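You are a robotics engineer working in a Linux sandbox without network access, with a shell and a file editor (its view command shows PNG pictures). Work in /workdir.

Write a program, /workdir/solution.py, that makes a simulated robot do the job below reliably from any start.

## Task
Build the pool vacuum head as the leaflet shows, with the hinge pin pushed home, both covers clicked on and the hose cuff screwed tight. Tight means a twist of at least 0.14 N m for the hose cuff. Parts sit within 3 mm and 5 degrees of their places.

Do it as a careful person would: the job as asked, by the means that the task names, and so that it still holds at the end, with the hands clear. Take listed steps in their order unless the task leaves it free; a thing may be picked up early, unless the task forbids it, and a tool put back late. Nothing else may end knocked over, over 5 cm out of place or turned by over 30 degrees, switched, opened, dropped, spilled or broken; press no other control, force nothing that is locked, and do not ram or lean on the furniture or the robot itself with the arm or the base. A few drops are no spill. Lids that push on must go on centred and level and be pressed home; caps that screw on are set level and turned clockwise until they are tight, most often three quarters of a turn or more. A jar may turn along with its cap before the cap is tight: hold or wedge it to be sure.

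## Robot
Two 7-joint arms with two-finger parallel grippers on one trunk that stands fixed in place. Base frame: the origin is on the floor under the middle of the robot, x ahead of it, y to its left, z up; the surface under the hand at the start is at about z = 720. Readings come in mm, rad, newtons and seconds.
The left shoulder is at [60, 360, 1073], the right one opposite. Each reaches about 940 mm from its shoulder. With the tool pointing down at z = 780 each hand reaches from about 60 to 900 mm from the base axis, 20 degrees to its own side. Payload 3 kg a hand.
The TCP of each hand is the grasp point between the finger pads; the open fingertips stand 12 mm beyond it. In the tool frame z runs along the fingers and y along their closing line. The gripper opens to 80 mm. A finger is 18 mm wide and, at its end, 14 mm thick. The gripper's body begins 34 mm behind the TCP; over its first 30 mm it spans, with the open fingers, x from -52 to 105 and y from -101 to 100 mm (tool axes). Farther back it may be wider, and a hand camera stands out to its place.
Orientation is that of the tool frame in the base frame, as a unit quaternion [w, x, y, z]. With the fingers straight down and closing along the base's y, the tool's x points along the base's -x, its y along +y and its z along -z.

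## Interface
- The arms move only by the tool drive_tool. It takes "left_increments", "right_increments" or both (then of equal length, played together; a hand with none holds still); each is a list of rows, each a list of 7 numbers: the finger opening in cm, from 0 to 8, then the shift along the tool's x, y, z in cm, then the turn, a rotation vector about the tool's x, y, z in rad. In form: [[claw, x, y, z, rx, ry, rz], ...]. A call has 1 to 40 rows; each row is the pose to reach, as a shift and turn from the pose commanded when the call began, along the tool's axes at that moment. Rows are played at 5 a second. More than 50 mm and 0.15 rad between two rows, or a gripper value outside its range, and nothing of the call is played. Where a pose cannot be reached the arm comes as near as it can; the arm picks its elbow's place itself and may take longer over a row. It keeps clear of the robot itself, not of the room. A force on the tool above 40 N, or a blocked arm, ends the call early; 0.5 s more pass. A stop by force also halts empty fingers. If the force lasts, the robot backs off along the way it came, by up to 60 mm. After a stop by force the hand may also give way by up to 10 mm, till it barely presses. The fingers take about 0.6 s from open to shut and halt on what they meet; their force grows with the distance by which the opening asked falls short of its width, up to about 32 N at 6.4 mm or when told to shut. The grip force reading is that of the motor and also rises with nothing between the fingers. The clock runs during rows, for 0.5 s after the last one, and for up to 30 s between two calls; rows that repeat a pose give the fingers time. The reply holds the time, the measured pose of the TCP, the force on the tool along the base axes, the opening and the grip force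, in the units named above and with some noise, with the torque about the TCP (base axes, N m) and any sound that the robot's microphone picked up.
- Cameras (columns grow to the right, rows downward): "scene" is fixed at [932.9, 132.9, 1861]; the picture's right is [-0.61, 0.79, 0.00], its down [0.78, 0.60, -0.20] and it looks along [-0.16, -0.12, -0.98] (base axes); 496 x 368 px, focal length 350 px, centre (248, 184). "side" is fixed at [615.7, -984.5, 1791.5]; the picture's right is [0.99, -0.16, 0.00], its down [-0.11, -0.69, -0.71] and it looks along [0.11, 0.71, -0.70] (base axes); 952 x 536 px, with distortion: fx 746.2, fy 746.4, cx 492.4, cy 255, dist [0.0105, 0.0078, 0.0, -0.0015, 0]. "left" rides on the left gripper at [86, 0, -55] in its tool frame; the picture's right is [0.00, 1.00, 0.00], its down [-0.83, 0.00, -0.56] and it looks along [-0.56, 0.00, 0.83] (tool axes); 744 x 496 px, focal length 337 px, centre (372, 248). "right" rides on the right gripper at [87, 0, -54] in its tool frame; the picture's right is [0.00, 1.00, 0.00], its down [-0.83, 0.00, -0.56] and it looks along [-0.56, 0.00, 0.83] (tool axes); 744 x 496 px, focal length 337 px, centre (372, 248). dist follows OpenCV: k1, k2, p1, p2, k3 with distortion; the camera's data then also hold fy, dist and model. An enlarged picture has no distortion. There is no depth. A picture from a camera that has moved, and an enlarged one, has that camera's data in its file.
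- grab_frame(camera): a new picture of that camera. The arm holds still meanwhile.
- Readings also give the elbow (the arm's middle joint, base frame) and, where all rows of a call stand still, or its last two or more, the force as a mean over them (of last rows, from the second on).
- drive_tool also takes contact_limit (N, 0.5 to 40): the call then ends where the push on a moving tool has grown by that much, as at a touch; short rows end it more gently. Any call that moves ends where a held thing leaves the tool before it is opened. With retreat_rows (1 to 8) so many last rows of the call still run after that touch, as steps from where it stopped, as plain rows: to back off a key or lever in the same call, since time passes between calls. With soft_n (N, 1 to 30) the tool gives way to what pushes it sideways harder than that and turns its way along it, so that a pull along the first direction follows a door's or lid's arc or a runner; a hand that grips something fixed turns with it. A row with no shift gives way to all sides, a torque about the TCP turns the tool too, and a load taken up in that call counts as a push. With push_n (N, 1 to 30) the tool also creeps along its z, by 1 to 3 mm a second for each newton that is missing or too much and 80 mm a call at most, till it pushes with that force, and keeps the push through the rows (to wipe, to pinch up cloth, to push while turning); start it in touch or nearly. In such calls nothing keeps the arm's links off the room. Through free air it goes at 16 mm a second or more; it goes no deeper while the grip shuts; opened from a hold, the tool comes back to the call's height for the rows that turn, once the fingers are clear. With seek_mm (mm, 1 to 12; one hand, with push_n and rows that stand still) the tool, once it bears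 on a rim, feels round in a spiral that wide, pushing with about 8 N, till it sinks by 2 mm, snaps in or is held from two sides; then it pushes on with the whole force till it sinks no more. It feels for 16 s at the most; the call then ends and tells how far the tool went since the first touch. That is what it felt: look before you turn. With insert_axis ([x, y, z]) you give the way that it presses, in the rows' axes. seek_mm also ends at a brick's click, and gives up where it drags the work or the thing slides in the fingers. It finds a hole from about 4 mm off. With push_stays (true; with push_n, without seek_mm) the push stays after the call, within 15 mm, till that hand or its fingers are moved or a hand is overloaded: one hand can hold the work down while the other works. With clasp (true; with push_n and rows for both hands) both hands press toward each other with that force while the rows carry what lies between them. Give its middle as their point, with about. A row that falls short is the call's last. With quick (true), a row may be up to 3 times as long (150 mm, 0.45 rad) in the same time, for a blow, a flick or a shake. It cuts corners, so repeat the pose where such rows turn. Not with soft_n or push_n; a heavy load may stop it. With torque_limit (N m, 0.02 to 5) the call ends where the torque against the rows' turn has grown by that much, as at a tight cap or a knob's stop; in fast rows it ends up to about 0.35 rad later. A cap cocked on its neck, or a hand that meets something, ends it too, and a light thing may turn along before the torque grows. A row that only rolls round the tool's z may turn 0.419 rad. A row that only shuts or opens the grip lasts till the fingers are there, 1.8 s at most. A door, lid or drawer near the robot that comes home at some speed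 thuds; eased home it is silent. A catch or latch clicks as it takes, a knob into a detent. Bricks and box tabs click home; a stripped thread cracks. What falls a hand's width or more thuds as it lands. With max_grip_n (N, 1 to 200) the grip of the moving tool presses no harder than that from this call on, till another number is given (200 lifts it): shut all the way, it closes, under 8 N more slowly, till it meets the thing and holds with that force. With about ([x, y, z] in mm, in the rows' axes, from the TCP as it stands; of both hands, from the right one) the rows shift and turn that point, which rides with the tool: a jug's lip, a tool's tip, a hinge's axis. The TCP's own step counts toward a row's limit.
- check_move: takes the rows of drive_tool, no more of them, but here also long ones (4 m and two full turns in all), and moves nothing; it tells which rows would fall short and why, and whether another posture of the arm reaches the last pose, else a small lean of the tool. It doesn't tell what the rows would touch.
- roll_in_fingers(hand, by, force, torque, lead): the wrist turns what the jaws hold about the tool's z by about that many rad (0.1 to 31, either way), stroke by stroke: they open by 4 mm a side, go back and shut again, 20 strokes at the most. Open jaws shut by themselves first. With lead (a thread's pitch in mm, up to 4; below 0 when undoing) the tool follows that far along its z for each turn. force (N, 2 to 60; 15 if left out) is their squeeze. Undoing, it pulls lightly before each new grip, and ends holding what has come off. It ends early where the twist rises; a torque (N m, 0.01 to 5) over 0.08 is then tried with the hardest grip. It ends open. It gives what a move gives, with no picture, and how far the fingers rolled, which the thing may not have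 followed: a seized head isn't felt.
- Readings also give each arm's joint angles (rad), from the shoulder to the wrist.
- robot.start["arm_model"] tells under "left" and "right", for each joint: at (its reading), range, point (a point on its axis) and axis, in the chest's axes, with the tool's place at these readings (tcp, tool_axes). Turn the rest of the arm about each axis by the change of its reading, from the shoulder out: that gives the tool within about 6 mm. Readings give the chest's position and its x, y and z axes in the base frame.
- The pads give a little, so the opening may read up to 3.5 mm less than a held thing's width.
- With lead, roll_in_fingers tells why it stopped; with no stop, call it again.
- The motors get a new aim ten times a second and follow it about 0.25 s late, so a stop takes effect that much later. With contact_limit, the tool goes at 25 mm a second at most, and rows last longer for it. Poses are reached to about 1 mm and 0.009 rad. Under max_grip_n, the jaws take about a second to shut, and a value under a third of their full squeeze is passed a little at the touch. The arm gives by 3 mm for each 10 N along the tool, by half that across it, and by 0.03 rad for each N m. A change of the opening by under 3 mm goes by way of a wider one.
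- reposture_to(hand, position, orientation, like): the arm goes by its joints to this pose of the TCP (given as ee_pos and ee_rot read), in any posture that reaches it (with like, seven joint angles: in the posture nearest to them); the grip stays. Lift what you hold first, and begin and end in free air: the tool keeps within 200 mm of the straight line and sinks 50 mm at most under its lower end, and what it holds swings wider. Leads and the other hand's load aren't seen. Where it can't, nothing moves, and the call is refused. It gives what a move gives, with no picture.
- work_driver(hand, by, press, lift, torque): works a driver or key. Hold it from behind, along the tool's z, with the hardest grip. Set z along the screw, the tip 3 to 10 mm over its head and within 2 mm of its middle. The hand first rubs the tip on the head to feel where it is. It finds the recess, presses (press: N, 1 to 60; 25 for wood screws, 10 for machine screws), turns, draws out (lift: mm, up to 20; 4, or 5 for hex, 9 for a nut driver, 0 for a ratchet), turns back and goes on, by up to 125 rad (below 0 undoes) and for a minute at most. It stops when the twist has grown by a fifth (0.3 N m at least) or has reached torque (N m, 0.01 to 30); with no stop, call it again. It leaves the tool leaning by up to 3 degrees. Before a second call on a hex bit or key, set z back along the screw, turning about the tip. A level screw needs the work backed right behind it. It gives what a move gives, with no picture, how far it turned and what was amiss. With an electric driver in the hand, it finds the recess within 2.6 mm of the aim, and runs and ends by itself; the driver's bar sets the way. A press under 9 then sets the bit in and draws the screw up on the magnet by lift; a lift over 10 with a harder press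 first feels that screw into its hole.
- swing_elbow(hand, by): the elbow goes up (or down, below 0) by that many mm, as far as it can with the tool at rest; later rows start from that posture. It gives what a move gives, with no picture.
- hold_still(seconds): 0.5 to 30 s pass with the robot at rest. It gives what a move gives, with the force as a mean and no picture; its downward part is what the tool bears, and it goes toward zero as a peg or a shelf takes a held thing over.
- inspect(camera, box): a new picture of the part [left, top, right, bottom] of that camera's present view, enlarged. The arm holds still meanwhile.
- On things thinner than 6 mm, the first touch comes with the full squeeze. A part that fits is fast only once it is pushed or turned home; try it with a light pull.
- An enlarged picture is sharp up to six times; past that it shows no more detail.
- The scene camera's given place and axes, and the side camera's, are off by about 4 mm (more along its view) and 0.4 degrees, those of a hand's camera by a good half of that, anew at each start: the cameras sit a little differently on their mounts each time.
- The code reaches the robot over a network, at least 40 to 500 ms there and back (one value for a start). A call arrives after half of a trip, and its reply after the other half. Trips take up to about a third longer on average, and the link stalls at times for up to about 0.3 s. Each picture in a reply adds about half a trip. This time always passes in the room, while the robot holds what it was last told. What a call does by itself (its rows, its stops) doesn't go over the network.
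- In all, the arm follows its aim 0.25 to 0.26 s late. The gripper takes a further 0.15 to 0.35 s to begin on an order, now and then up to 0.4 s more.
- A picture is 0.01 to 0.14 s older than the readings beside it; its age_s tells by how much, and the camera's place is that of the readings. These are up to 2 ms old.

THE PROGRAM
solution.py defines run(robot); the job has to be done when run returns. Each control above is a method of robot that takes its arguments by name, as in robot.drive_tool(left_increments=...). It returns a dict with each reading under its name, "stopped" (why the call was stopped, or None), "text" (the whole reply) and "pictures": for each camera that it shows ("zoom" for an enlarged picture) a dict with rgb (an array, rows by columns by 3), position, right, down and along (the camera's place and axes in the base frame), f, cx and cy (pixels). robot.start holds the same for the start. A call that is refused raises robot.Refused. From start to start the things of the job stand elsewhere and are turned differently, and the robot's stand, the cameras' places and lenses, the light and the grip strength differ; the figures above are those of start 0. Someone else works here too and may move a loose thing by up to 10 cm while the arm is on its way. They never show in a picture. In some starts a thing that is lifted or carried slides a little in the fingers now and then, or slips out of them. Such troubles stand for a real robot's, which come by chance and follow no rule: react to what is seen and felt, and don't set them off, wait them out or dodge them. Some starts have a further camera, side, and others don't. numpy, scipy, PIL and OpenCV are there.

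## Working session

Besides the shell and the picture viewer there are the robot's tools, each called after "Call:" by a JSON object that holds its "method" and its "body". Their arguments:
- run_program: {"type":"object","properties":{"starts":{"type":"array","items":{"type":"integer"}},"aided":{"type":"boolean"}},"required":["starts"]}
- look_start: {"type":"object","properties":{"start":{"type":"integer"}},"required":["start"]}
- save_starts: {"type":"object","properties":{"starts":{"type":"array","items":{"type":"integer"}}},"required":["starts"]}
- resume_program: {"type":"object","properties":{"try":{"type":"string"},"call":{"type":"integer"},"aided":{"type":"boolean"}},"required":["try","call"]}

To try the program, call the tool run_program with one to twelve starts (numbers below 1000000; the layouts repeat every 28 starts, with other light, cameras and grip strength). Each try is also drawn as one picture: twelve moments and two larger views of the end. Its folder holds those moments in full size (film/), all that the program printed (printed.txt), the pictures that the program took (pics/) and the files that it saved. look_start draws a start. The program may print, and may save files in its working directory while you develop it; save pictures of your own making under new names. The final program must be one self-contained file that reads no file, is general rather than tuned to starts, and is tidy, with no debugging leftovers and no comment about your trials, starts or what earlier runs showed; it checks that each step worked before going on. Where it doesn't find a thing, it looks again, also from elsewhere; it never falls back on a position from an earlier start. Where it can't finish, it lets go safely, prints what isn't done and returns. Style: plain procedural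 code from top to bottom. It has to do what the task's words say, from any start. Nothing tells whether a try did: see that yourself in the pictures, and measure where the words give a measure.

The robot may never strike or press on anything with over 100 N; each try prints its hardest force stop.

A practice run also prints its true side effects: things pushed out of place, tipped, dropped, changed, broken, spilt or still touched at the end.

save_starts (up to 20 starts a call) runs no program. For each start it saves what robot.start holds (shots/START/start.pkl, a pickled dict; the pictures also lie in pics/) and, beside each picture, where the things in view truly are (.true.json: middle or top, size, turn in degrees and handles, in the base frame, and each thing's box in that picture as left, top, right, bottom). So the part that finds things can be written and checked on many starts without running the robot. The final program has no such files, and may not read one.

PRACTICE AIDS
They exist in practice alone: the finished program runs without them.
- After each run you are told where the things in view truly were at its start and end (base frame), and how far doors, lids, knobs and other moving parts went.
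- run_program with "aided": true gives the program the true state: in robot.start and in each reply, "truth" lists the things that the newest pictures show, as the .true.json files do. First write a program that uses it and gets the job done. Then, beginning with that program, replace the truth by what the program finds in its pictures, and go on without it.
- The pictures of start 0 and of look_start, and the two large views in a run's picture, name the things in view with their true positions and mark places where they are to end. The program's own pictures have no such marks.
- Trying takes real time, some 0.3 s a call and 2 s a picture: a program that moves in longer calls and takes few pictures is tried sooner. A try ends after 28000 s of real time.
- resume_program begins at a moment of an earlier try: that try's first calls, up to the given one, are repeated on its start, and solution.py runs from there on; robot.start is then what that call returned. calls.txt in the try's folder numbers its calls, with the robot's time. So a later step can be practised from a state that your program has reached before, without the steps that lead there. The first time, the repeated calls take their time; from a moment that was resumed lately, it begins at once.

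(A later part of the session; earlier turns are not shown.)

```bash
cd /workdir && cat src/f_do.py
```

```text
# ---------------------------------------------------------------- Picking and placing

def over(job, thing, grip):
    """The tool's pose over a part, with the fingertips just above it."""
    tool = pose_of(job, thing) @ grip
    top = carry(pose_of(job, thing), SHAPES[thing['kind']]['corners'])[:, 2].max()
    return raised(tool, top + 22 - tool[2, 3])


def holding(job, plan):
    return -5 < job['reading'][plan['hand'] + '_finger_gap'] - plan['width'] < 4


def let_go(job, hand, gap):
    """Opens the fingers and draws them straight up."""
    for thing in things_on(job, hand):
        attach(job, thing, 'table', pose_of(job, thing))
    set_fingers(job, hand, gap)
    move(job, hand, raised(job['aim'][hand], 45), 15)


def locate(job, hand, thing):
    """Takes a picture and measures a resting part in it, and the plate if it is on that."""
    pictures = [take_picture(job, hand)]
    return ((thing['on'] == 'table' or measure(job, pictures, job['plate'], STEADY))
            and measure_resting(job, pictures, thing))


def grasp(job, plan):
    """Looks at a part from two heights, comes down on it and shuts the fingers. Tells whether they hold it."""
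    hand, thing, grip = plan['hand'], plan['thing'], plan['pick'] @ plan['grip']
    make_room(job, hand)
    job['gap'][hand] = min(plan['width'] + PICK_ROOM, 80)
    travel(job, hand, raised(over(job, thing, grip), 70))
    for _ in range(2):
        if not (locate(job, hand, thing) and move(job, hand, over(job, thing, grip))):
            return False
    plan['origin'] = pose_of(job, thing) @ plan['pick']
    if move(job, hand, pose_of(job, thing) @ grip, contact_limit=5):
        set_fingers(job, hand, 0)
        if holding(job, plan):
            slack = offset(job['tool'][hand], plan['origin'] @ plan['grip']) * (1, 0, 1, 0, 1, 0)
            plan['gripped'] = nudged(np.eye(4), slack) @ inverse(plan['grip'])
            thing.update(on=hand, place=plan['gripped'])
            return True
    let_go(job, hand, plan['width'] + PICK_ROOM)
    if thing is not job['plate']:
        find_again(job, thing)
    return False


def lift(job, plan):
    """Lifts the held part a little, and tells whether it comes free."""
    hand, start = plan['hand'], job['aim'][plan['hand']]
    if move(job, hand, raised(start, 16), 8) and job['reading'][hand + '_mean force'][2] > -3:
        return holding(job, plan)
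    if holding(job, plan):
        move(job, hand, start, contact_limit=8)
    return False


def lower(job, hand):
    """Lowers what the hand holds till it rests on something."""
    for thing in things_on(job, hand):
        height = height_of(job, thing['kind'], pose_of(job, thing))
        move(job, hand, raised(job['aim'][hand], -height - 2), contact_limit=4)


def set_down(job, plan, goal):
    """Lowers the held part onto the table and looks at how it lies. One that is stuck or lost is just let go."""
    hand, thing = plan['hand'], plan['thing']
    if holding(job, plan) and lift(job, plan):
        travel(job, hand, raised(goal @ inverse(thing['place']), 25))
        if holding(job, plan):
            lower(job, hand)
    held = holding(job, plan)
    let_go(job, hand, plan['width'] + PICK_ROOM)
    if held:
        find_again(job, thing)
    else:
        forget(job, thing)


def shift_plate(job, press_pin=False):
    """Slides the plate, held by its hinge, toward home. Tells whether it did.

    With the pin in, that grip presses it home, and the fingers' gap shows that it is.
    """
    plate, path, seat = job['plate'], plate_path(job), SEATS['pin'][0]
    pin = next((thing for thing in job['things'] if thing['kind'] == 'pin' and started_in(job, thing, seat)), None)
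    short, choices = (seat_error(job, pin, seat)[0], GRIPS['pinned plate']) if pin else (0, GRIPS['plate'])
    plan = (len(path) > 3 or press_pin) and short < 9.5 and plan_move(job, plate, [(0, path[-1])], choices)
    if not plan:
        return False
    plan['pick'] = frame(-short / 2 * Y) @ plan['pick']
    if not grasp(job, plan):
        forget(job, plate)
        return True
    hand, path = plan['hand'], [pose @ plan['grip'] for pose in plate_path(job)]
    if pin and job['reading'][hand + '_finger_gap'] < plan['width'] + 1:
        pin.update(on='plate', place=frame(seat), pressed=True)
    drive(job, hand, [raised(pose, 3) for pose in path] + path[-1:] * 3, contact_limit=12)
    let_go(job, hand, plan['width'] + PICK_ROOM)
    plate['place'] = on_table(job, *stance(plate['place']))
    if not measure(job, [take_picture(job, hand)], plate, STEADY):
        forget(job, plate)
    return True


def make_way(job, thing, whim):
    """For want of a way to the seat: shifts the plate, or else sets aside what keeps it from home, or the part."""
    if not shift_plate(job):
        blocking = [other for other in loose_parts(job)
                    if room_beside(on_table(job, *HOME), cloud_of([(other['kind'], other['place'])])) < 30]
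        plan = next((plan for other in blocking + [thing] if (plan := plan_aside(job, other, whim))), None)
        if plan and grasp(job, plan):
            set_down(job, plan, plan['goal'])
        else:
            survey(job)


# ---------------------------------------------------------------- Seating the parts

# Aims beside the seat, tried in turn. The pin gets the first two only: it shows too little of how it lies in the hand.
MISSES = 1.4 * np.array([0 * X, 0 * X, Y, -Y, X, -X])


def place_on_plate(job, thing):
    """A part's pose in the plate's frame, taking the twin that is turned least."""
    alike = inverse(pose_of(job, job['plate'])) @ pose_of(job, thing) @ TWINS[thing['kind']]
    return untwisted(thing['kind'], alike[np.einsum('kii->k', alike).argmax()], np.eye(4))


def seat_error(job, thing, seat):
    """How far a part is short of its seat, on the whole and at its worst corner, and how far beside its way in."""
    kind, place = thing['kind'], place_on_plate(job, thing)
    points, way = np.vstack([SHAPES[kind]['middle'], SHAPES[kind]['corners']]), unit(ENTRY[kind])
    shifts = carry(place, points) - points - seat
    beside = np.linalg.norm(np.cross(shifts[0], way)) if apart(place, np.eye(4))[1] < 15 else np.inf
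    return shifts[0] @ way, (shifts @ way).max(), beside


def sits_in(job, thing, seat):
    short, proud, beside = seat_error(job, thing, seat)
    return -10 < short < 2.8 and proud < 4.2 and beside < 3 and (thing['kind'] not in PRESSED or 'pressed' in thing)


def started_in(job, thing, seat):
    """Whether a pin or cover has begun its way in, so that it only needs a push. A pin sags till it is through."""
    kind, (short, _, beside) = thing['kind'], seat_error(job, thing, seat)
    return kind in PRESSED and -3 < short < np.linalg.norm(ENTRY[kind]) - 6 and beside < (6 if kind == 'pin' else 3.5)


def tool_for(job, plan, seat, shift):
    return pose_of(job, job['plate']) @ frame(seat + shift) @ plan['put'] @ inverse(plan['thing']['place'])


def way_to_seat(job, plan, seat):
    """The stops on the way to over the seat. A wheel keeps over the plate's middle line, where it cannot fall far."""
    hand, thing = plan['hand'], plan['thing']
    above, y = ENTRY[thing['kind']] + 20 * Z, np.clip(place_on_plate(job, thing)[1, 3], -180, 180)
    ends = (y, seat[1] + np.clip(y - seat[1], -30, 30)) if thing['kind'] == 'wheel' else ()
    stops = [lifted_clear(job, hand, tool_for(job, plan, (0, end, seat[2]), above)) for end in ends]
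    return [stop for stop in stops if strain(job, hand, stop) < np.inf] + [tool_for(job, plan, seat, above)]


def measure_both(job, plan):
    """Measures the plate and the held part in one picture, and tells whether both are there."""
    if not holding(job, plan):
        return False
    picture = take_picture(job, plan['hand'])
    if not measure(job, [picture], job['plate'], STEADY):
        forget(job, job['plate'])
        return False
    return measure_held(job, picture, plan)


def line_up(job, plan, seat):
    """Brings the held part to where its way into the seat begins. Tells whether it got there."""
    hand, entry = plan['hand'], ENTRY[plan['thing']['kind']]
    for _ in range(4):
        if not measure_both(job, plan):
            return False
        goal = tool_for(job, plan, seat, entry)
        near = (apart(job['tool'][hand], goal) < (2.5, 2)).all()
        if not move(job, hand, goal, contact_limit=4):
            return False
        if near:
            break
    return True


def straighten(job, plan, seat):
    """Sets a held part that has begun its way in square to that way, at the depth that it has."""
    hand, thing, plate = plan['hand'], plan['thing'], pose_of(job, job['plate'])
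    square = frame(seat + seat_error(job, thing, seat)[0] * unit(ENTRY[thing['kind']]))
    move(job, hand, plate @ square @ inverse(plate @ place_on_plate(job, thing)) @ job['tool'][hand], contact_limit=4)


def push_in(job, plan, seat):
    """Moves the held part along its way into the seat. Tells whether it went far enough to be let go."""
    hand, thing = plan['hand'], plan['thing']
    kind = thing['kind']
    extra, force, slack = PRESS[kind]
    way, release = pose_of(job, job['plate'])[:3, :3] @ unit(ENTRY[kind]), np.linalg.norm(RELEASE[kind])
    for stage in (29, 20, release - extra) if kind == 'pin' else (release - extra,):
        goal = frame(min(0, stage - seat_error(job, thing, seat)[0]) * way) @ job['aim'][hand]
        if kind == 'pin':   # it has to bear down a little, or it lifts the plate and drags it along
            goal = raised(goal, GIVE * (job['reading'][hand + '_force'][2] - 1.5))
        free = move(job, hand, goal, 2.5, contact_limit=force)
        if kind == 'cover' and ('snap' in job['reading']['text'] or not free and plan['pushes']):
            thing['pressed'] = True
        if not measure_both(job, plan) or seat_error(job, thing, seat)[0] > max(stage + 2.5, release + slack + 1):
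            return False
    return True


def put_in(job, plan, seat):
    """Takes the held part to its seat and pushes it in. Tells whether it may be let go there."""
    hand, kind = plan['hand'], plan['thing']['kind']
    plan['pushes'] = started_in(job, plan['thing'], seat)
    if plan['pushes']:
        straighten(job, plan, seat)
        return push_in(job, plan, seat)
    if not (lift(job, plan) and travel(job, hand, *way_to_seat(job, plan, seat))):
        return False
    for miss in MISSES[:2] if kind == 'pin' else MISSES:
        if not line_up(job, plan, seat + miss):
            return False
        start = job['aim'][hand]
        if push_in(job, plan, seat):
            return True
        move(job, hand, start, 10)
    return False


def leave(job, plan, seat):
    """Lets go of the part in its seat, and looks at how it lies."""
    hand, thing = plan['hand'], plan['thing']
    let_go(job, hand, plan['width'] + RELEASE_ROOM)
    attach(job, thing, 'plate', raised(pose_of(job, thing), -np.linalg.norm(RELEASE[thing['kind']])))
    job['gap'][hand] = 70
    move(job, hand, raised(job['aim'][hand], 5))
    if not (locate(job, hand, thing) and (sits_in(job, thing, seat) or started_in(job, thing, seat))):
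        inspect(job)


def give_up(job, plan):
    """Returns the held part to the table, near where it came from, and looks everything over."""
    thing = plan['thing']
    if holding(job, plan) and 'plate' in lacking(job) and lift(job, plan):
        find_plate(job, take_round(job, SURVEYS[0]))
    here = carry(plan['origin'], SHAPES[thing['kind']]['middle'])
    set_down(job, plan, free_place(job, thing, plan['origin'][:3, :3], here))
    survey(job)


def install(job, kind, seat, whim):
    """One attempt to get a part of this kind into the seat. Parts that have gone astray go first."""
    spare = [thing for thing in job['things']
             if thing['kind'] == kind and not any(sits_in(job, thing, other) for other in SEATS[kind])]
    spare = ([thing for thing in spare if started_in(job, thing, seat)]
             or [thing for thing in spare if thing['on'] == 'plate' or creeps(thing)] or spare)
    if kind == 'pin' and started_in(job, spare[0], seat) and shift_plate(job, press_pin=True):
        return
    goal = pose_of(job, job['plate']) @ frame(seat + RELEASE[kind])
    plans = [plan for thing in spare if (plan := plan_move(job, thing, [(0, goal)], GRIPS[kind], whim))]
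    plan = min(plans, key=lambda plan: plan['cost'], default=None)
    if not plan:
        make_way(job, spare[0], whim)
    elif not grasp(job, plan):
        survey(job)
    elif put_in(job, plan, seat):
        leave(job, plan, seat)
    else:
        give_up(job, plan)


def empty_seats(job):
    return [(kind, seat) for kind, seats in SEATS.items() for seat in seats
            if not any(thing['kind'] == kind and sits_in(job, thing, seat) for thing in job['things'])]


def assemble(job, last_kind):
    """Fills the seats in the leaflet's order, up to those of this kind."""
    kinds, attempts = list(SEATS)[:list(SEATS).index(last_kind) + 1], []
    find_all(job)
    while steps := [step for step in empty_seats(job) if step[0] in kinds]:
        if attempts.count(steps[0]) > 11:
            raise Unfinished(f'the {steps[0][0]} does not go into its seat')
        install(job, *steps[0], 3 * attempts.count(steps[0]))
        attempts.append(steps[0])
        find_all(job)


# ---------------------------------------------------------------- Screwing

def cuff_grip(job, hand, roll):
    """The tool upright on the cuff, at this roll from the middle of the wrist's range."""
    spot = carry(pose_of(job, job['plate']), SEATS['cuff'][0] + 41 * Z)
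    heading, present = wrist_roll(job, hand, frame(spot, DOWN))
    return frame(spot, turn(Z, heading - present + roll) @ DOWN)


def screw_stroke(job, hand):
    """Turns the gripped cuff clockwise and gives the twist at the end.

    The arm backs off where the twist stops it, so the rest of the way goes in small steps.
    """
    start = job['aim'][hand]
    if not drive(job, hand, [start @ spin(Z, 10 * k) for k in range(1, 23)], push_n=6, torque_limit=0.2):
        for _ in range(14):
            drive(job, hand, [job['aim'][hand] @ spin(Z, 3)] * 3, push_n=6)
            if job['reading'][hand + '_wrist_torque'][2] > 0.33:
                break
    return job['reading'][hand + '_wrist_torque'][2]


def screw_tight(job):
    """Screws the cuff on, stroke by stroke. Tells whether the twist shows it tight."""
    hand, tight = min(SIDE, key=lambda hand: strain(job, hand, cuff_grip(job, hand, 0))), False
    if strain(job, hand, cuff_grip(job, hand, 0)) > 1 and shift_plate(job):
        return False
    make_room(job, hand)
    job['gap'][hand] = 50
    travel(job, hand, raised(cuff_grip(job, hand, 115), 40))
    for _ in range(8):
        if not (measure(job, [take_picture(job, hand)], job['plate'], STEADY)
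                and move(job, hand, cuff_grip(job, hand, 115), contact_limit=5)
                and 33 < set_fingers(job, hand, 0) < 42):
            break
        tight = screw_stroke(job, hand) > 0.28
        set_fingers(job, hand, 50)
        if tight:
            break
        move(job, hand, cuff_grip(job, hand, 115))
    let_go(job, hand, 50)
    one_of(job, 'cuff')['place'] = frame(SEATS['cuff'][0] - (THREAD if tight else THREAD / 2) * Z)
    return tight


# ---------------------------------------------------------------- The job

def begin(robot):
    start = robot.start
    tools = {hand: tool_pose(start, hand) for hand in SIDE}
    mounts = {hand: inverse(tools[hand]) @ listed_camera(start['pictures'][hand]) for hand in SIDE}
    return {'robot': robot, 'reading': start, 'chest': np.array(start['chest position']), 'table': 720.0,
            'tool': tools, 'aim': dict(tools), 'gap': dict.fromkeys(SIDE, 80), 'listed mount': mounts,
            'mount': dict(mounts), 'wood': {}, 'plate': {'kind': 'plate', 'on': 'table', 'place': np.eye(4)},
            'posture': {hand: list(start[hand + '_joint angles']) for hand in SIDE},
            'things': [], 'rest': [], 'begun': False, 'tight': False, 'chance': np.random.default_rng(0)}


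def build(job):
    find_all(job)
    job['rest'] = [('rest', on_table(job, *stance(pose))) for kind, pose in others_than(job, None) if kind == 'wheel']
    for _ in range(3):
        shift_plate(job)
        if not lacking(job):
            break
        find_all(job)
    for hand in SIDE:
        if not any(calibrate(job, hand) or survey(job) for _ in range(3)):
            raise Unfinished('cannot measure the plate')
    job['begun'] = True
    assemble(job, 'weight')
    inspect(job)
    for _ in range(6):
        assemble(job, 'cuff')
        job['tight'] = job['tight'] or screw_tight(job)
        inspect(job)
        if not lacking(job) and not empty_seats(job):
            job['tight'] = job['tight'] and seat_error(job, one_of(job, 'cuff'), SEATS['cuff'][0])[0] < -THREAD / 2
            if job['tight']:
                return
    raise Unfinished('the last look does not show the head finished')


def run(robot):
    job = begin(robot)
    try:
        build(job)
    except (Unfinished, robot.Refused) as reason:
        left = [f'fit a {kind}' for kind, _ in empty_seats(job)] + ([] if job['tight'] else ['tighten the cuff'])
        print(f'Not done: {reason}. Left to do: {", ".join(left)}.')
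        for hand in SIDE:
            if job['gap'][hand] == 0:
                lower(job, hand)
                let_go(job, hand, job['reading'][hand + '_finger_gap'] + PICK_ROOM)
    for hand in SIDE:
        park(job, hand)
```

```bash
cd /workdir && cat src/d_find.py
```

```text
# ---------------------------------------------------------------- Keeping track of the parts
# A thing has a kind, is on the table, on the plate or in a hand, and has its place in the frame of that.

COUNTS = {'plate': 1, **{kind: len(seats) for kind, seats in SEATS.items()}}
MATCH = 0.45
# How far off a part may be from where it is thought to be: shifts along, and turns about, three axes.
STEADY = [(2, 2, 0.3, 0.1, 0.1, 1), (6, 6, 0.5, 0.3, 0.3, 3)]
LYING = [(4, 4, 0.15, 0.2, 0.2, 5), (12, 12, 0.4, 0.6, 0.6, 15)]
ASKEW = [(4, 4, 2, 2, 2, 5), (10, 10, 6, 8, 8, 15)]
HELD = [(0.5, 0.8, 0.5, 0.5, 0.5, 0.7), (0.5, 0.8, 5, 0.5, 0.7, 0.7), (3, 0.8, 4, 1.5, 6, 1.5), (8, 1, 10, 4, 18, 4)]
SET_DOWN = {'handle': (2, 1, 1, 3, 2, 2), 'pin': (0.5, 3, 0.5, 0.5, 0.5, 0.5), 'wheel': (2, 1, 3, 3, 3, 3),
            'weight': (1.5, 1.5, 3, 6, 6, 3), 'cover': (1, 1, 3, 2, 2, 1), 'cuff': (1, 1, 2, 3, 3, 3)}
# Rounds of views that cover the table, as (hand, x, y, heading); later rounds look from elsewhere.
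SURVEYS = [[('left', 640, 260, 0), ('right', 640, -260, 0)],
           [('left', 700, 380, -20), ('left', 600, 90, 0), ('right', 700, -360, 20), ('right', 600, -90, 0)],
           [('left', 660, 200, 70), ('left', 700, 250, -80), ('right', 660, -200, -70), ('right', 700, -250, 80)]]


class Unfinished(Exception):
    """The job cannot go on."""


def base_of(job, on):
    if on in SIDE:
        return job['tool'][on]
    return pose_of(job, job['plate']) if on == 'plate' else np.eye(4)


def pose_of(job, thing):
    return base_of(job, thing['on']) @ thing['place']


def middle_of(job, thing):
    return carry(pose_of(job, thing), SHAPES[thing['kind']]['middle'])


def height_of(job, kind, pose):
    """How far a part's lowest point is above the table."""
    return carry(pose, SHAPES[kind]['corners'])[:, 2].min() - job['table']


def attach(job, thing, on, pose):
    thing.update(on=on, place=inverse(base_of(job, on)) @ pose)


def things_on(job, on):
    return [thing for thing in job['things'] if thing['on'] == on]


def one_of(job, kind):
    return next(thing for thing in job['things'] if thing['kind'] == kind)


def others_than(job, thing):
    return [(other['kind'], pose_of(job, other)) for other in job['things'] if other is not thing]


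def forget(job, thing):
    job['things'] = [other for other in job['things'] if other is not thing]


def lacking(job):
    have = [thing['kind'] for thing in job['things']]
    return [kind for kind, count in COUNTS.items() if have.count(kind) < count]


def over_plate(job, point):
    return (abs(carry(inverse(pose_of(job, job['plate'])), point)[:2]) < (100, 160)).all()


def measure(job, pictures, thing, spreads, axes=LEVEL):
    """Corrects a thing's place by the pictures, and tells whether it is there.

    The spreads grow wider. A wider one has to match clearly better; the widest is tried only if no other matches.
    """
    kind, start, others, needed = thing['kind'], pose_of(job, thing), others_than(job, thing), MATCH
    for spread in spreads:
        if needed == MATCH or needed < 0.9 and spread is not spreads[-1]:
            pose, share = fit_edges(pictures, kind, start, spread, others, axes)
            if share > needed and any(colour_share(picture, kind, pose, others) > 0.55 for picture in pictures):
                attach(job, thing, thing['on'], pose)
                needed = share + 0.1
    return needed > MATCH


def creeps(thing):
    """Whether it is a wheel that lies on the table on the end of its axle, where it seldom stays still."""
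    return thing['kind'] == 'wheel' and thing['on'] == 'table' and abs(thing['place'][2, 1]) > 0.5


def catch_up(job, pictures, wheel):
    """Looks for a creeping wheel round about where it was."""
    fits = [fit_edges(pictures, 'wheel', frame(shift) @ wheel['place'], ASKEW[1], others_than(job, wheel))
            for shift in (0 * X, *25 * spokes(Z, 8))]
    pose, share = max(fits, key=lambda fit: fit[1])
    if share > 0.55:
        wheel['place'] = pose
    return share > 0.55


def measure_resting(job, pictures, thing):
    kind = thing['kind']
    if thing['on'] == 'table' and kind == 'wheel':
        return (not creeps(thing) or catch_up(job, pictures, thing)) and measure(job, pictures, thing, ASKEW)
    if thing['on'] == 'table':
        return measure(job, pictures, thing, LYING)
    spreads = np.outer((0.25, 1, 3), SET_DOWN[kind])[len(pictures) > 1:].tolist()
    return measure(job, pictures, thing, spreads, pose_of(job, job['plate'])[:3, :3])


def measure_held(job, picture, plan):
    """Measures a part in the fingers. One picture tells little of its distance, so that counts only after a slip."""
    thing = plan['thing']
    thing['place'] = plan['gripped']
    if not measure(job, [picture], thing, HELD, picture['tool'][:3, :3]):
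        return False
    middle, was = (carry(place, SHAPES[thing['kind']]['middle']) for place in (thing['place'], plan['gripped']))
    ray = unit(middle - job['mount'][picture['hand']][:3, 3])
    along = (middle - was) @ ray
    if np.linalg.norm(middle - was - along * ray) < 1.5:
        thing['place'] = frame(-0.85 * along * ray) @ thing['place']
    else:
        plan['gripped'] = thing['place']
    return True


def known_outlines(job, picture, kinds=SEATS):
    """The pixels that the known parts of these kinds account for."""
    known = np.zeros(picture['size'][::-1], np.uint8)
    for kind, pose in others_than(job, None):
        if kind in kinds:
            known |= outline(picture, SHAPES[kind], pose)
    return known > 0


def find_plate(job, pictures):
    """Looks for the plate, with whatever sits on it."""
    plate, found = job['plate'], []
    kinds = {'plate'} | {thing['kind'] for thing in things_on(job, 'plate')}
    for picture in pictures:
        mask = np.any([picture['sure'][kind] for kind in kinds], axis=0) & picture['area']
        for match, pose in guess_poses(picture, 'plate', mask, job['table']):
            plate['place'] = pose
            pose, share = fit_edges([picture], 'plate', pose, LYING[0], others_than(job, plate))
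            found.append((match + share, pose))
    score, pose = max(found, key=lambda sighting: sighting[0], default=(0, plate['place']))
    plate['place'] = pose
    if score > 1.25:
        job['things'].append(plate)


def find_level(job, pictures):
    """Looks for the lacking parts where they lie level on the table. Gives those that it finds."""
    found, added = [], []
    for picture, kind in product(pictures, lacking(job)):
        mask = picture['sure'][kind] & picture['area'] & ~known_outlines(job, picture)
        floor, spread = (job['table'] + 5, ASKEW[0]) if kind == 'wheel' else (job['table'], LYING[0])
        for match, pose in guess_poses(picture, kind, mask, floor):
            pose, share = fit_edges([picture], kind, pose, spread, others_than(job, None))
            found.append((match + share, {'kind': kind, 'on': 'table', 'place': pose}, picture))
    for score, thing, picture in sorted(found, key=lambda sighting: -sighting[0]):
        drawn = outline(picture, SHAPES[thing['kind']], thing['place']) > 0
        if score > 1.25 and thing['kind'] in lacking(job) and known_outlines(job, picture)[drawn].mean() < 0.45:
            job['things'].append(thing)
            added.append(thing)
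    return added


def votes_for(job, pictures, kind):
    """For each pixel: 1 if it has the part's colour, -1 if it has not, and 0 if a known part may be the reason."""
    votes = []
    for picture in pictures:
        known, alike = (cv2.dilate(known_outlines(job, picture, kinds).astype(np.uint8), np.ones((5, 5))) > 0
                        for kinds in (SEATS, GREY if kind in GREY else [kind]))
        votes.append(np.float32(np.where(picture['sure'][kind], 1.0 * ~alike, -1.0 * ~known) * picture['open area']))
    return votes


def fit_tumbled(job, pictures, kind, pose):
    """Fits a rough pose to the pictures. A wheel may creep on between them; then only the last one counts."""
    others = others_than(job, None)
    for spread in ((4, 4, 4, 8, 8, 8), (2, 2, 2, 4, 4, 4)):
        pose, share = fit_edges(pictures, kind, pose, spread, others)
    height = height_of(job, kind, pose)
    if kind == 'wheel' and share < 0.7 and -10 < height < 6:
        last, last_share = fit_edges(pictures[-1:], kind, raised(pose, -height), (5, 5, 0.5, 5, 5, 8), others)
        if last_share > 0.72:
            return last, 0.7
    return pose, share


def find_tumbled(job, kind, spot, guesses=()):
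    """Looks closely at a spot for a part that lies any way up, or on other things."""
    pictures, found = look_round(job, spot, 150 + 1.5 * SHAPES[kind]['radius']), []
    votes = votes_for(job, pictures, kind)
    for guess in [*guesses, *tumbled_poses(pictures, votes, kind, spot, job['table'])] if pictures else ():
        pose, share = fit_tumbled(job, pictures, kind, guess)
        middle = carry(pose, SHAPES[kind]['middle'])
        on = 'plate' if over_plate(job, middle) else 'table'
        if -3 < height_of(job, kind, pose) < 70 and headroom(middle, job['table']) > 0:
            found.append((share, support(pictures, votes, carry(pose, SHAPES[kind]['skin'][:300])), on, pose))
    share, backing, *place = max(found, key=lambda sighting: sighting[0] + sighting[1] / 2, default=(0, 0))
    if share > 0.5 and backing > max(0.15, 1 - share):
        job['things'].append({'kind': kind})
        attach(job, job['things'][-1], *place)


def find_again(job, thing):
    forget(job, thing)
    find_tumbled(job, thing['kind'], middle_of(job, thing), [pose_of(job, thing)])


def covered(job, thing):
    return thing['kind'] in ('wheel', 'weight') and any(
        other['kind'] == 'cover' and np.linalg.norm(middle_of(job, other) - middle_of(job, thing)) < 65
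        for other in job['things'])


def inspect(job):
    """Measures the plate and the parts on it from several sides, and forgets what is not there."""
    pictures = look_round(job, middle_of(job, job['plate']), 250)
    if not measure(job, pictures, job['plate'], STEADY):
        forget(job, job['plate'])
        return
    for thing in things_on(job, 'plate'):
        if not (covered(job, thing) or measure_resting(job, pictures, thing)):
            forget(job, thing)


def take_round(job, views):
    pictures = []
    for hand, x, y, heading in views:
        if abs(y) < 230 or abs(job['aim']['left' if hand == 'right' else 'right'][1, 3]) < 230:
            make_room(job, hand)
        travel(job, hand, frame((x, y, job['table'] + 290), turn(Z, heading) @ DOWN))
        pictures.append(take_picture(job, hand))
    return pictures


def survey(job):
    """Checks that the plate and all parts are where they were, and searches for those that are not.

    Till the work has begun, all parts lie level.
    """
    pictures = []
    for views in SURVEYS:
        fresh = take_round(job, views)
        for thing in () if pictures else things_on(job, 'table'):
            if not any(measure(job, [picture], thing, LYING[:1]) for picture in fresh):
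                forget(job, thing)
        pictures += fresh
        if 'plate' in lacking(job):
            find_plate(job, fresh)
        if 'plate' in lacking(job):
            continue
        for thing in find_level(job, fresh):
            if job['begun']:
                find_again(job, thing)
        for kind in lacking(job) if job['begun'] or views is not SURVEYS[0] else ():
            votes = votes_for(job, pictures, kind)
            for spot in likely_spots(pictures, votes, job['table'], SHAPES[kind]['radius'] + 20):
                if kind in lacking(job):
                    find_tumbled(job, kind, spot)
        if not lacking(job):
            break
    if 'plate' not in lacking(job) and things_on(job, 'plate'):
        inspect(job)


def find_all(job):
    for _ in range(3):
        if lacking(job):
            survey(job)
    if lacking(job):
        raise Unfinished('cannot find the ' + ' and the '.join(lacking(job)))


def calibrate(job, hand):
    """Measures how the camera really sits on the hand, and the table's height, from views round the plate."""
    plate, pictures = job['plate'], []
    make_room(job, hand)
    target = carry(plate['place'], (0, 40 * SIDE[hand], 20))
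    for heading, pitch, distance in ((0, 0, 260), (0, 25, 240), (70, 0, 220), (0, -20, 200), (-70, 0, 220)):
        travel(job, hand, view_of(job, hand, target, distance, heading - 30 * SIDE[hand], pitch))
        pictures.append(take_picture(job, hand))
    for spread in ((3, 3, 3, 0.1, 0.1, 1), (1, 1, 3, 0.1, 0.1, 0.3)):
        pose, share = fit_edges(pictures, 'plate', plate['place'], spread, others_than(job, plate),
                                mount_spread=(2, 2, 3, 0.3, 0.3, 0.3))
    if share < 0.5:
        return False
    for thing in job['things']:
        thing['place'] = raised(thing['place'], pose[2, 3] - job['table'])
    plate['place'], job['table'] = pose, pose[2, 3]
    job['mount'][hand] = inverse(pictures[0]['tool']) @ pictures[0]['camera']
    return True
```

```bash
cd /workdir && cat src/c_move.py; cat dev/why.py; cat dev/mk.sh; cat dev/exp_drop2.py
```

```text
# ---------------------------------------------------------------- Moving

ROW_UNITS = np.array([0.1, 0.1, 0.1, *np.radians([1, 1, 1])])
CLEAR_HEIGHT = 75
GIVE = 0.3   # mm by which the arm yields to a newton along the tool


def from_shoulder(job, hand, points):
    return points - job['chest'] - SHOULDER * (1, SIDE[hand], 1)


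def wrist_roll(job, hand, poses):
    """The tool's heading, and how far that is from the middle of the wrist's range."""
    way = from_shoulder(job, hand, poses[..., :3, 3])
    heading = np.degrees(np.arctan2(-poses[..., 1, 0] - poses[..., 0, 1], poses[..., 1, 1] - poses[..., 0, 0]))
    middle = np.degrees(np.arctan2(way[..., 1], way[..., 0])) - 45 * SIDE[hand]
    roll = (heading - middle + 180) % 360 - 180
    return middle + roll, roll


def strain(job, hand, poses):
    """How awkward each tool pose is for the arm; infinite where it is out of reach."""
    way = from_shoulder(job, hand, poses[..., :3, 3] - 207 * poses[..., :3, 2])
    outward = np.sum(unit(way[..., :2]) * poses[..., :2, 2], -1)
    along = np.sum(way * poses[..., :3, 2], -1)
    stretch = np.hypot(along, np.sqrt(np.maximum(np.sum(way ** 2, -1) - along ** 2, 0)) - 88)
    lean = np.degrees(np.arccos(np.clip(-poses[..., 2, 2], -1, 1)))
    roll = abs(wrist_roll(job, hand, poses)[1])
    cost = (lean / 20) ** 2 + (roll / 90) ** 2 + (np.maximum(stretch - 680, 0) / 15) ** 2
    return np.where((stretch > 708) | (lean > 55) | (outward > 0.68) | (roll > 150), np.inf, cost)


def glide(job, hand, start, end, step=40):
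    """The poses on a straight way from start to end, turning the way round that the wrist can."""
    ends = []
    for pose in (start, end):
        heading = wrist_roll(job, hand, pose)[0]
        lean = Rotation.from_matrix(pose[:3, :3] @ DOWN @ turn(Z, -heading)).as_rotvec(degrees=True)
        ends.append(np.r_[pose[:3, 3], lean, heading])
    change = ends[1] - ends[0]
    count = int(max(np.linalg.norm(change[:3]) / step, (np.linalg.norm(change[3:6]) + abs(change[6])) / 7)) + 1
    return [frame(at[:3], turn(at[3:6]) @ turn(Z, at[6]) @ DOWN) for at in np.linspace(*ends, count + 1)[1:]]


def rows_for(job, hand, poses):
    rows = [[job['gap'][hand] / 10, *(offset(job['aim'][hand], pose) * ROW_UNITS)] for pose in poses]
    return {hand + '_increments': np.round(rows, 5).tolist()}


def drive(job, hand, poses, **options):
    """Plays the poses, and keeps track of the pose that the arm aims at. Tells whether it got to the end."""
    for first in range(0, len(poses), 24):
        some = glide(job, hand, job['aim'][hand], poses[first], 48) + poses[first + 1:first + 24]
        job['reading'] = job['robot'].drive_tool(**rows_for(job, hand, some), **options)
        job['tool'][hand] = tool_pose(job['reading'], hand)
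        missed = offset(some[-1], job['tool'][hand])
        settled = first + 24 >= len(poses)
        stopped = job['reading']['stopped'] or 'out of reach' in job['reading']['text']
        trust = 1 if stopped or 'push_n' in options or np.linalg.norm(missed[:3]) > 2.5 and settled else 0.5
        job['aim'][hand] = nudged(some[-1], trust * missed)
        if 'push_n' in options:
            job['aim'][hand] = raised(job['aim'][hand], -GIVE * job['reading'][hand + '_force'][2])
        if stopped:
            return False
    return True


def move(job, hand, goal, step=40, **options):
    return drive(job, hand, glide(job, hand, job['aim'][hand], goal, step) + [goal] * 2, **options)


def lifted_clear(job, hand, pose):
    """The pose, raised till the hand and what it holds are above everything on the table."""
    held = [carry(thing['place'], SHAPES[thing['kind']]['corners']) for thing in things_on(job, hand)]
    points, table = carry(pose, np.vstack([hand_shape(80)['corners'], *held])), job['table']
    return raised(pose, max(0, table + CLEAR_HEIGHT - points[:, 2].min(), 5 - headroom(points, table).min()))


def way_over(job, hand, stops):
    """The poses that lead up from the first stop, over everything on the table, and down to the last."""
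    line = stops[:1] + [pose for a, b in zip(stops, stops[1:]) for pose in glide(job, hand, a, b, 35)]
    corners = [stops[0], *(lifted_clear(job, hand, pose) for pose in line), stops[-1]]
    return [pose for a, b in zip(corners, corners[1:]) if apart(a, b).max() > 0.01
            for pose in glide(job, hand, a, b, 45)]


def travel(job, hand, *stops):
    return drive(job, hand, way_over(job, hand, [job['aim'][hand], *stops]) + [stops[-1]] * 2)


def park(job, hand):
    """Takes the hand to its own side: back beside the trunk, or over the table if it holds something."""
    rest = frame((620 if things_on(job, hand) else 450, 420 * SIDE[hand], job['table'] + 280), DOWN)
    if apart(job['aim'][hand], rest).max() > 20:
        travel(job, hand, rest)


def unwind(job, hand):
    """Returns an arm whose elbow has drifted aside to the posture that it started in, where the robot allows."""
    robot = job['robot']
    if abs(job['reading'][hand + '_joint angles'][2]) > 0.7 and not things_on(job, hand):
        park(job, hand)
        with suppress(robot.Refused):
            job['reading'] = robot.reposture_to(hand=hand, position=list(job['reading'][hand + '_ee_pos']),
                                                orientation=list(job['reading'][hand + '_ee_rot']),
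                                                like=job['posture'][hand])
            job['aim'][hand] = job['tool'][hand] = tool_pose(job['reading'], hand)


def make_room(job, hand):
    """Gets one arm ready for work, and the other out of its way."""
    park(job, 'left' if hand == 'right' else 'right')
    unwind(job, hand)


def set_fingers(job, hand, gap):
    """Opens or shuts the fingers, and gives the gap that they come to."""
    job['gap'][hand] = min(gap, 80)
    drive(job, hand, [job['aim'][hand]] * 4)
    return job['reading'][hand + '_finger_gap']


def view_of(job, hand, target, distance, heading=0, pitch=0):
    """The tool pose from which the camera sees the target, a little above the picture's middle."""
    rotation, mount = turn(Z, heading) @ turn(Y, -pitch) @ DOWN, job['mount'][hand]
    return frame(target - rotation @ carry(mount, distance * unit(np.array([0, -0.15, 1]))), rotation)


def look_round(job, target, distance):
    """Close pictures of a spot from up to three sides, by the hand on its side."""
    hand, pictures = 'left' if target[1] > 0 else 'right', []
    make_room(job, hand)
    for heading in (-70, 0, 70):
        views = [lifted_clear(job, hand, view_of(job, hand, target, distance + extra, heading - 30 * SIDE[hand], pitch))
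                 for pitch, extra in ((0, 0), (20, 70))]
        views = [view for view in views if strain(job, hand, view) < np.inf]
        if views:
            travel(job, hand, views[0])
            pictures.append(take_picture(job, hand))
    return pictures
exec(open('/workdir/dev/env.py').read())
def why(job,w):
    kind=w['kind']; pose=pose_of(job,w)
    print(kind,middle_of(job,w),'on',w['on'],offset(np.eye(4),w['place']),'plate',stance(job['plate']['place']))
    t=time.time(); p=plan_aside(job,w,0); print(' aside',p and (p['hand'],p['cost']),round(time.time()-t))
    ch=GRIPS[kind]+SPARE_GRIPS[kind]; holds=TWINS[kind]@np.array([c[1] for c in ch])[:,None]
    tools=pose@holds; S=strains(job,tools); print(' reachable',np.isfinite(S).sum((1,2)),'of',S[0].size)
    cloud=cloud_of(job['rest']+others_than(job,w)); own=carry(pose,cloud_of([(kind,np.eye(4))]))
    rows=[]
    for g,k in np.argwhere(np.isfinite(S).any(0)):
        T=tools[g,k]; gap=ch[g][2]+PICK_ROOM
        rows.append((g,headroom(carry(T,hand_shape(round(gap))['corners']),job['table']).min(),min(clearance(raised(T,h),gap,cloud) for h in (0,12,28,50)),min(clearance(raised(T,h),gap,own) for h in (0,12,28,50)),ch[g][2],*offset(frame(rotation=DOWN),ch[g][1])))
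    rows=np.array(rows)
    if len(rows):
        ok=(rows[:,1]>1.5)&(rows[:,3]>1)
        print(' table ok',(rows[:,1]>1.5).sum(),'cloud ok',(rows[:,2]>1.5).sum(),'own ok',(rows[:,3]>1).sum(),'table&own',ok.sum(),'all',(ok&(rows[:,2]>1.5)).sum())
        print(rows[ok][np.argsort(-rows[ok][:,2])[:3]].round(1))
if __name__=='__main__':
    run='/workdir/runs/'+sys.argv[1]; job,pic=load_pic(run,int(sys.argv[2])); at=np.array(eval(sys.argv[3]))
    why(job,min(job['things'],key=lambda t:np.linalg.norm(middle_of(job,t)[:2]-at)))
    if sys.argv[4:]:
        ims=[load_pic(run,int(n))[1]['rgb'][40:400,130:610] for n in sys.argv[4:]]; Image.fromarray(np.hstack(ims)).save('/workdir/m0.png')
cd /workdir; (cat src/[a-y]_*.py; echo; echo "$1"; cat dev/wrap.py) > solution.py; python -c "import ast;ast.parse(open('solution.py').read())"

# ---- experiment: the real flow, with parts let go at uniformly random points of the carry
def _note(*a):
    print(*a, file=open('drops.txt', 'a'), flush=True); _log('NOTE', *a)
_ws = way_to_seat; _tv = travel; _count = {}
def way_to_seat(job, plan, seat):
    key = plan['thing']['kind'], seat
    if _count.get(key, 0) < _EACH.get(key[0], 0): _count[key] = _count.get(key, 0) + 1; _S['dropping'] = plan
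    return _ws(job, plan, seat)
def travel(job, hand, *stops):
    plan = _S.pop('dropping', None)
    if not plan: return _tv(job, hand, *stops)
    path = way_over(job, hand, [job['aim'][hand], *stops]); k = _rng.integers(len(path)); first = max(0, k - 15); path += path[-1:] * 5
    if first: drive(job, hand, path[:first])
    lead = glide(job, hand, job['aim'][hand], path[first], 48); rows = rows_for(job, hand, lead + path[first + 1:k + 6])
    for r in rows[hand + '_increments'][max(0, k - first + len(lead) - 2):]: r[0] = min(8, plan['width'] / 10 + 2)
    job['reading'] = job['robot'].drive_tool(**rows); job['gap'][hand] = min(80, plan['width'] + 20)
    job['aim'][hand] = job['tool'][hand] = tool_pose(job['reading'], hand)
    move(job, hand, raised(job['aim'][hand], 40)); set_fingers(job, hand, 0)
    kind = plan['thing']['kind']; known = [middle_of(job, t) for t in job['things'] if t['kind'] == kind and t is not plan['thing']]
    new = [np.array(t['centre']) for t in job['robot'].grab_frame(camera='scene').get('truth', []) if _KIND.get(t['name']) == kind]; _S['n'] += 0
    _note('drop', kind, 't%.0f' % job['reading']['time_s'], '%d/%d' % (k, len(path) - 5), path[k][:3, 3].round(), [p for p in new if all(np.linalg.norm(p - q) > 12 for q in known)])
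    return False
_as = assemble
def assemble(job, last):
    _as(job, _LAST if _LAST in ('pin', 'wheel') else last)
    if _LAST in ('pin', 'wheel', 'weight'): _note('seated all', 't%.0f' % job['reading']['time_s']); raise Unfinished('experiment over')
```

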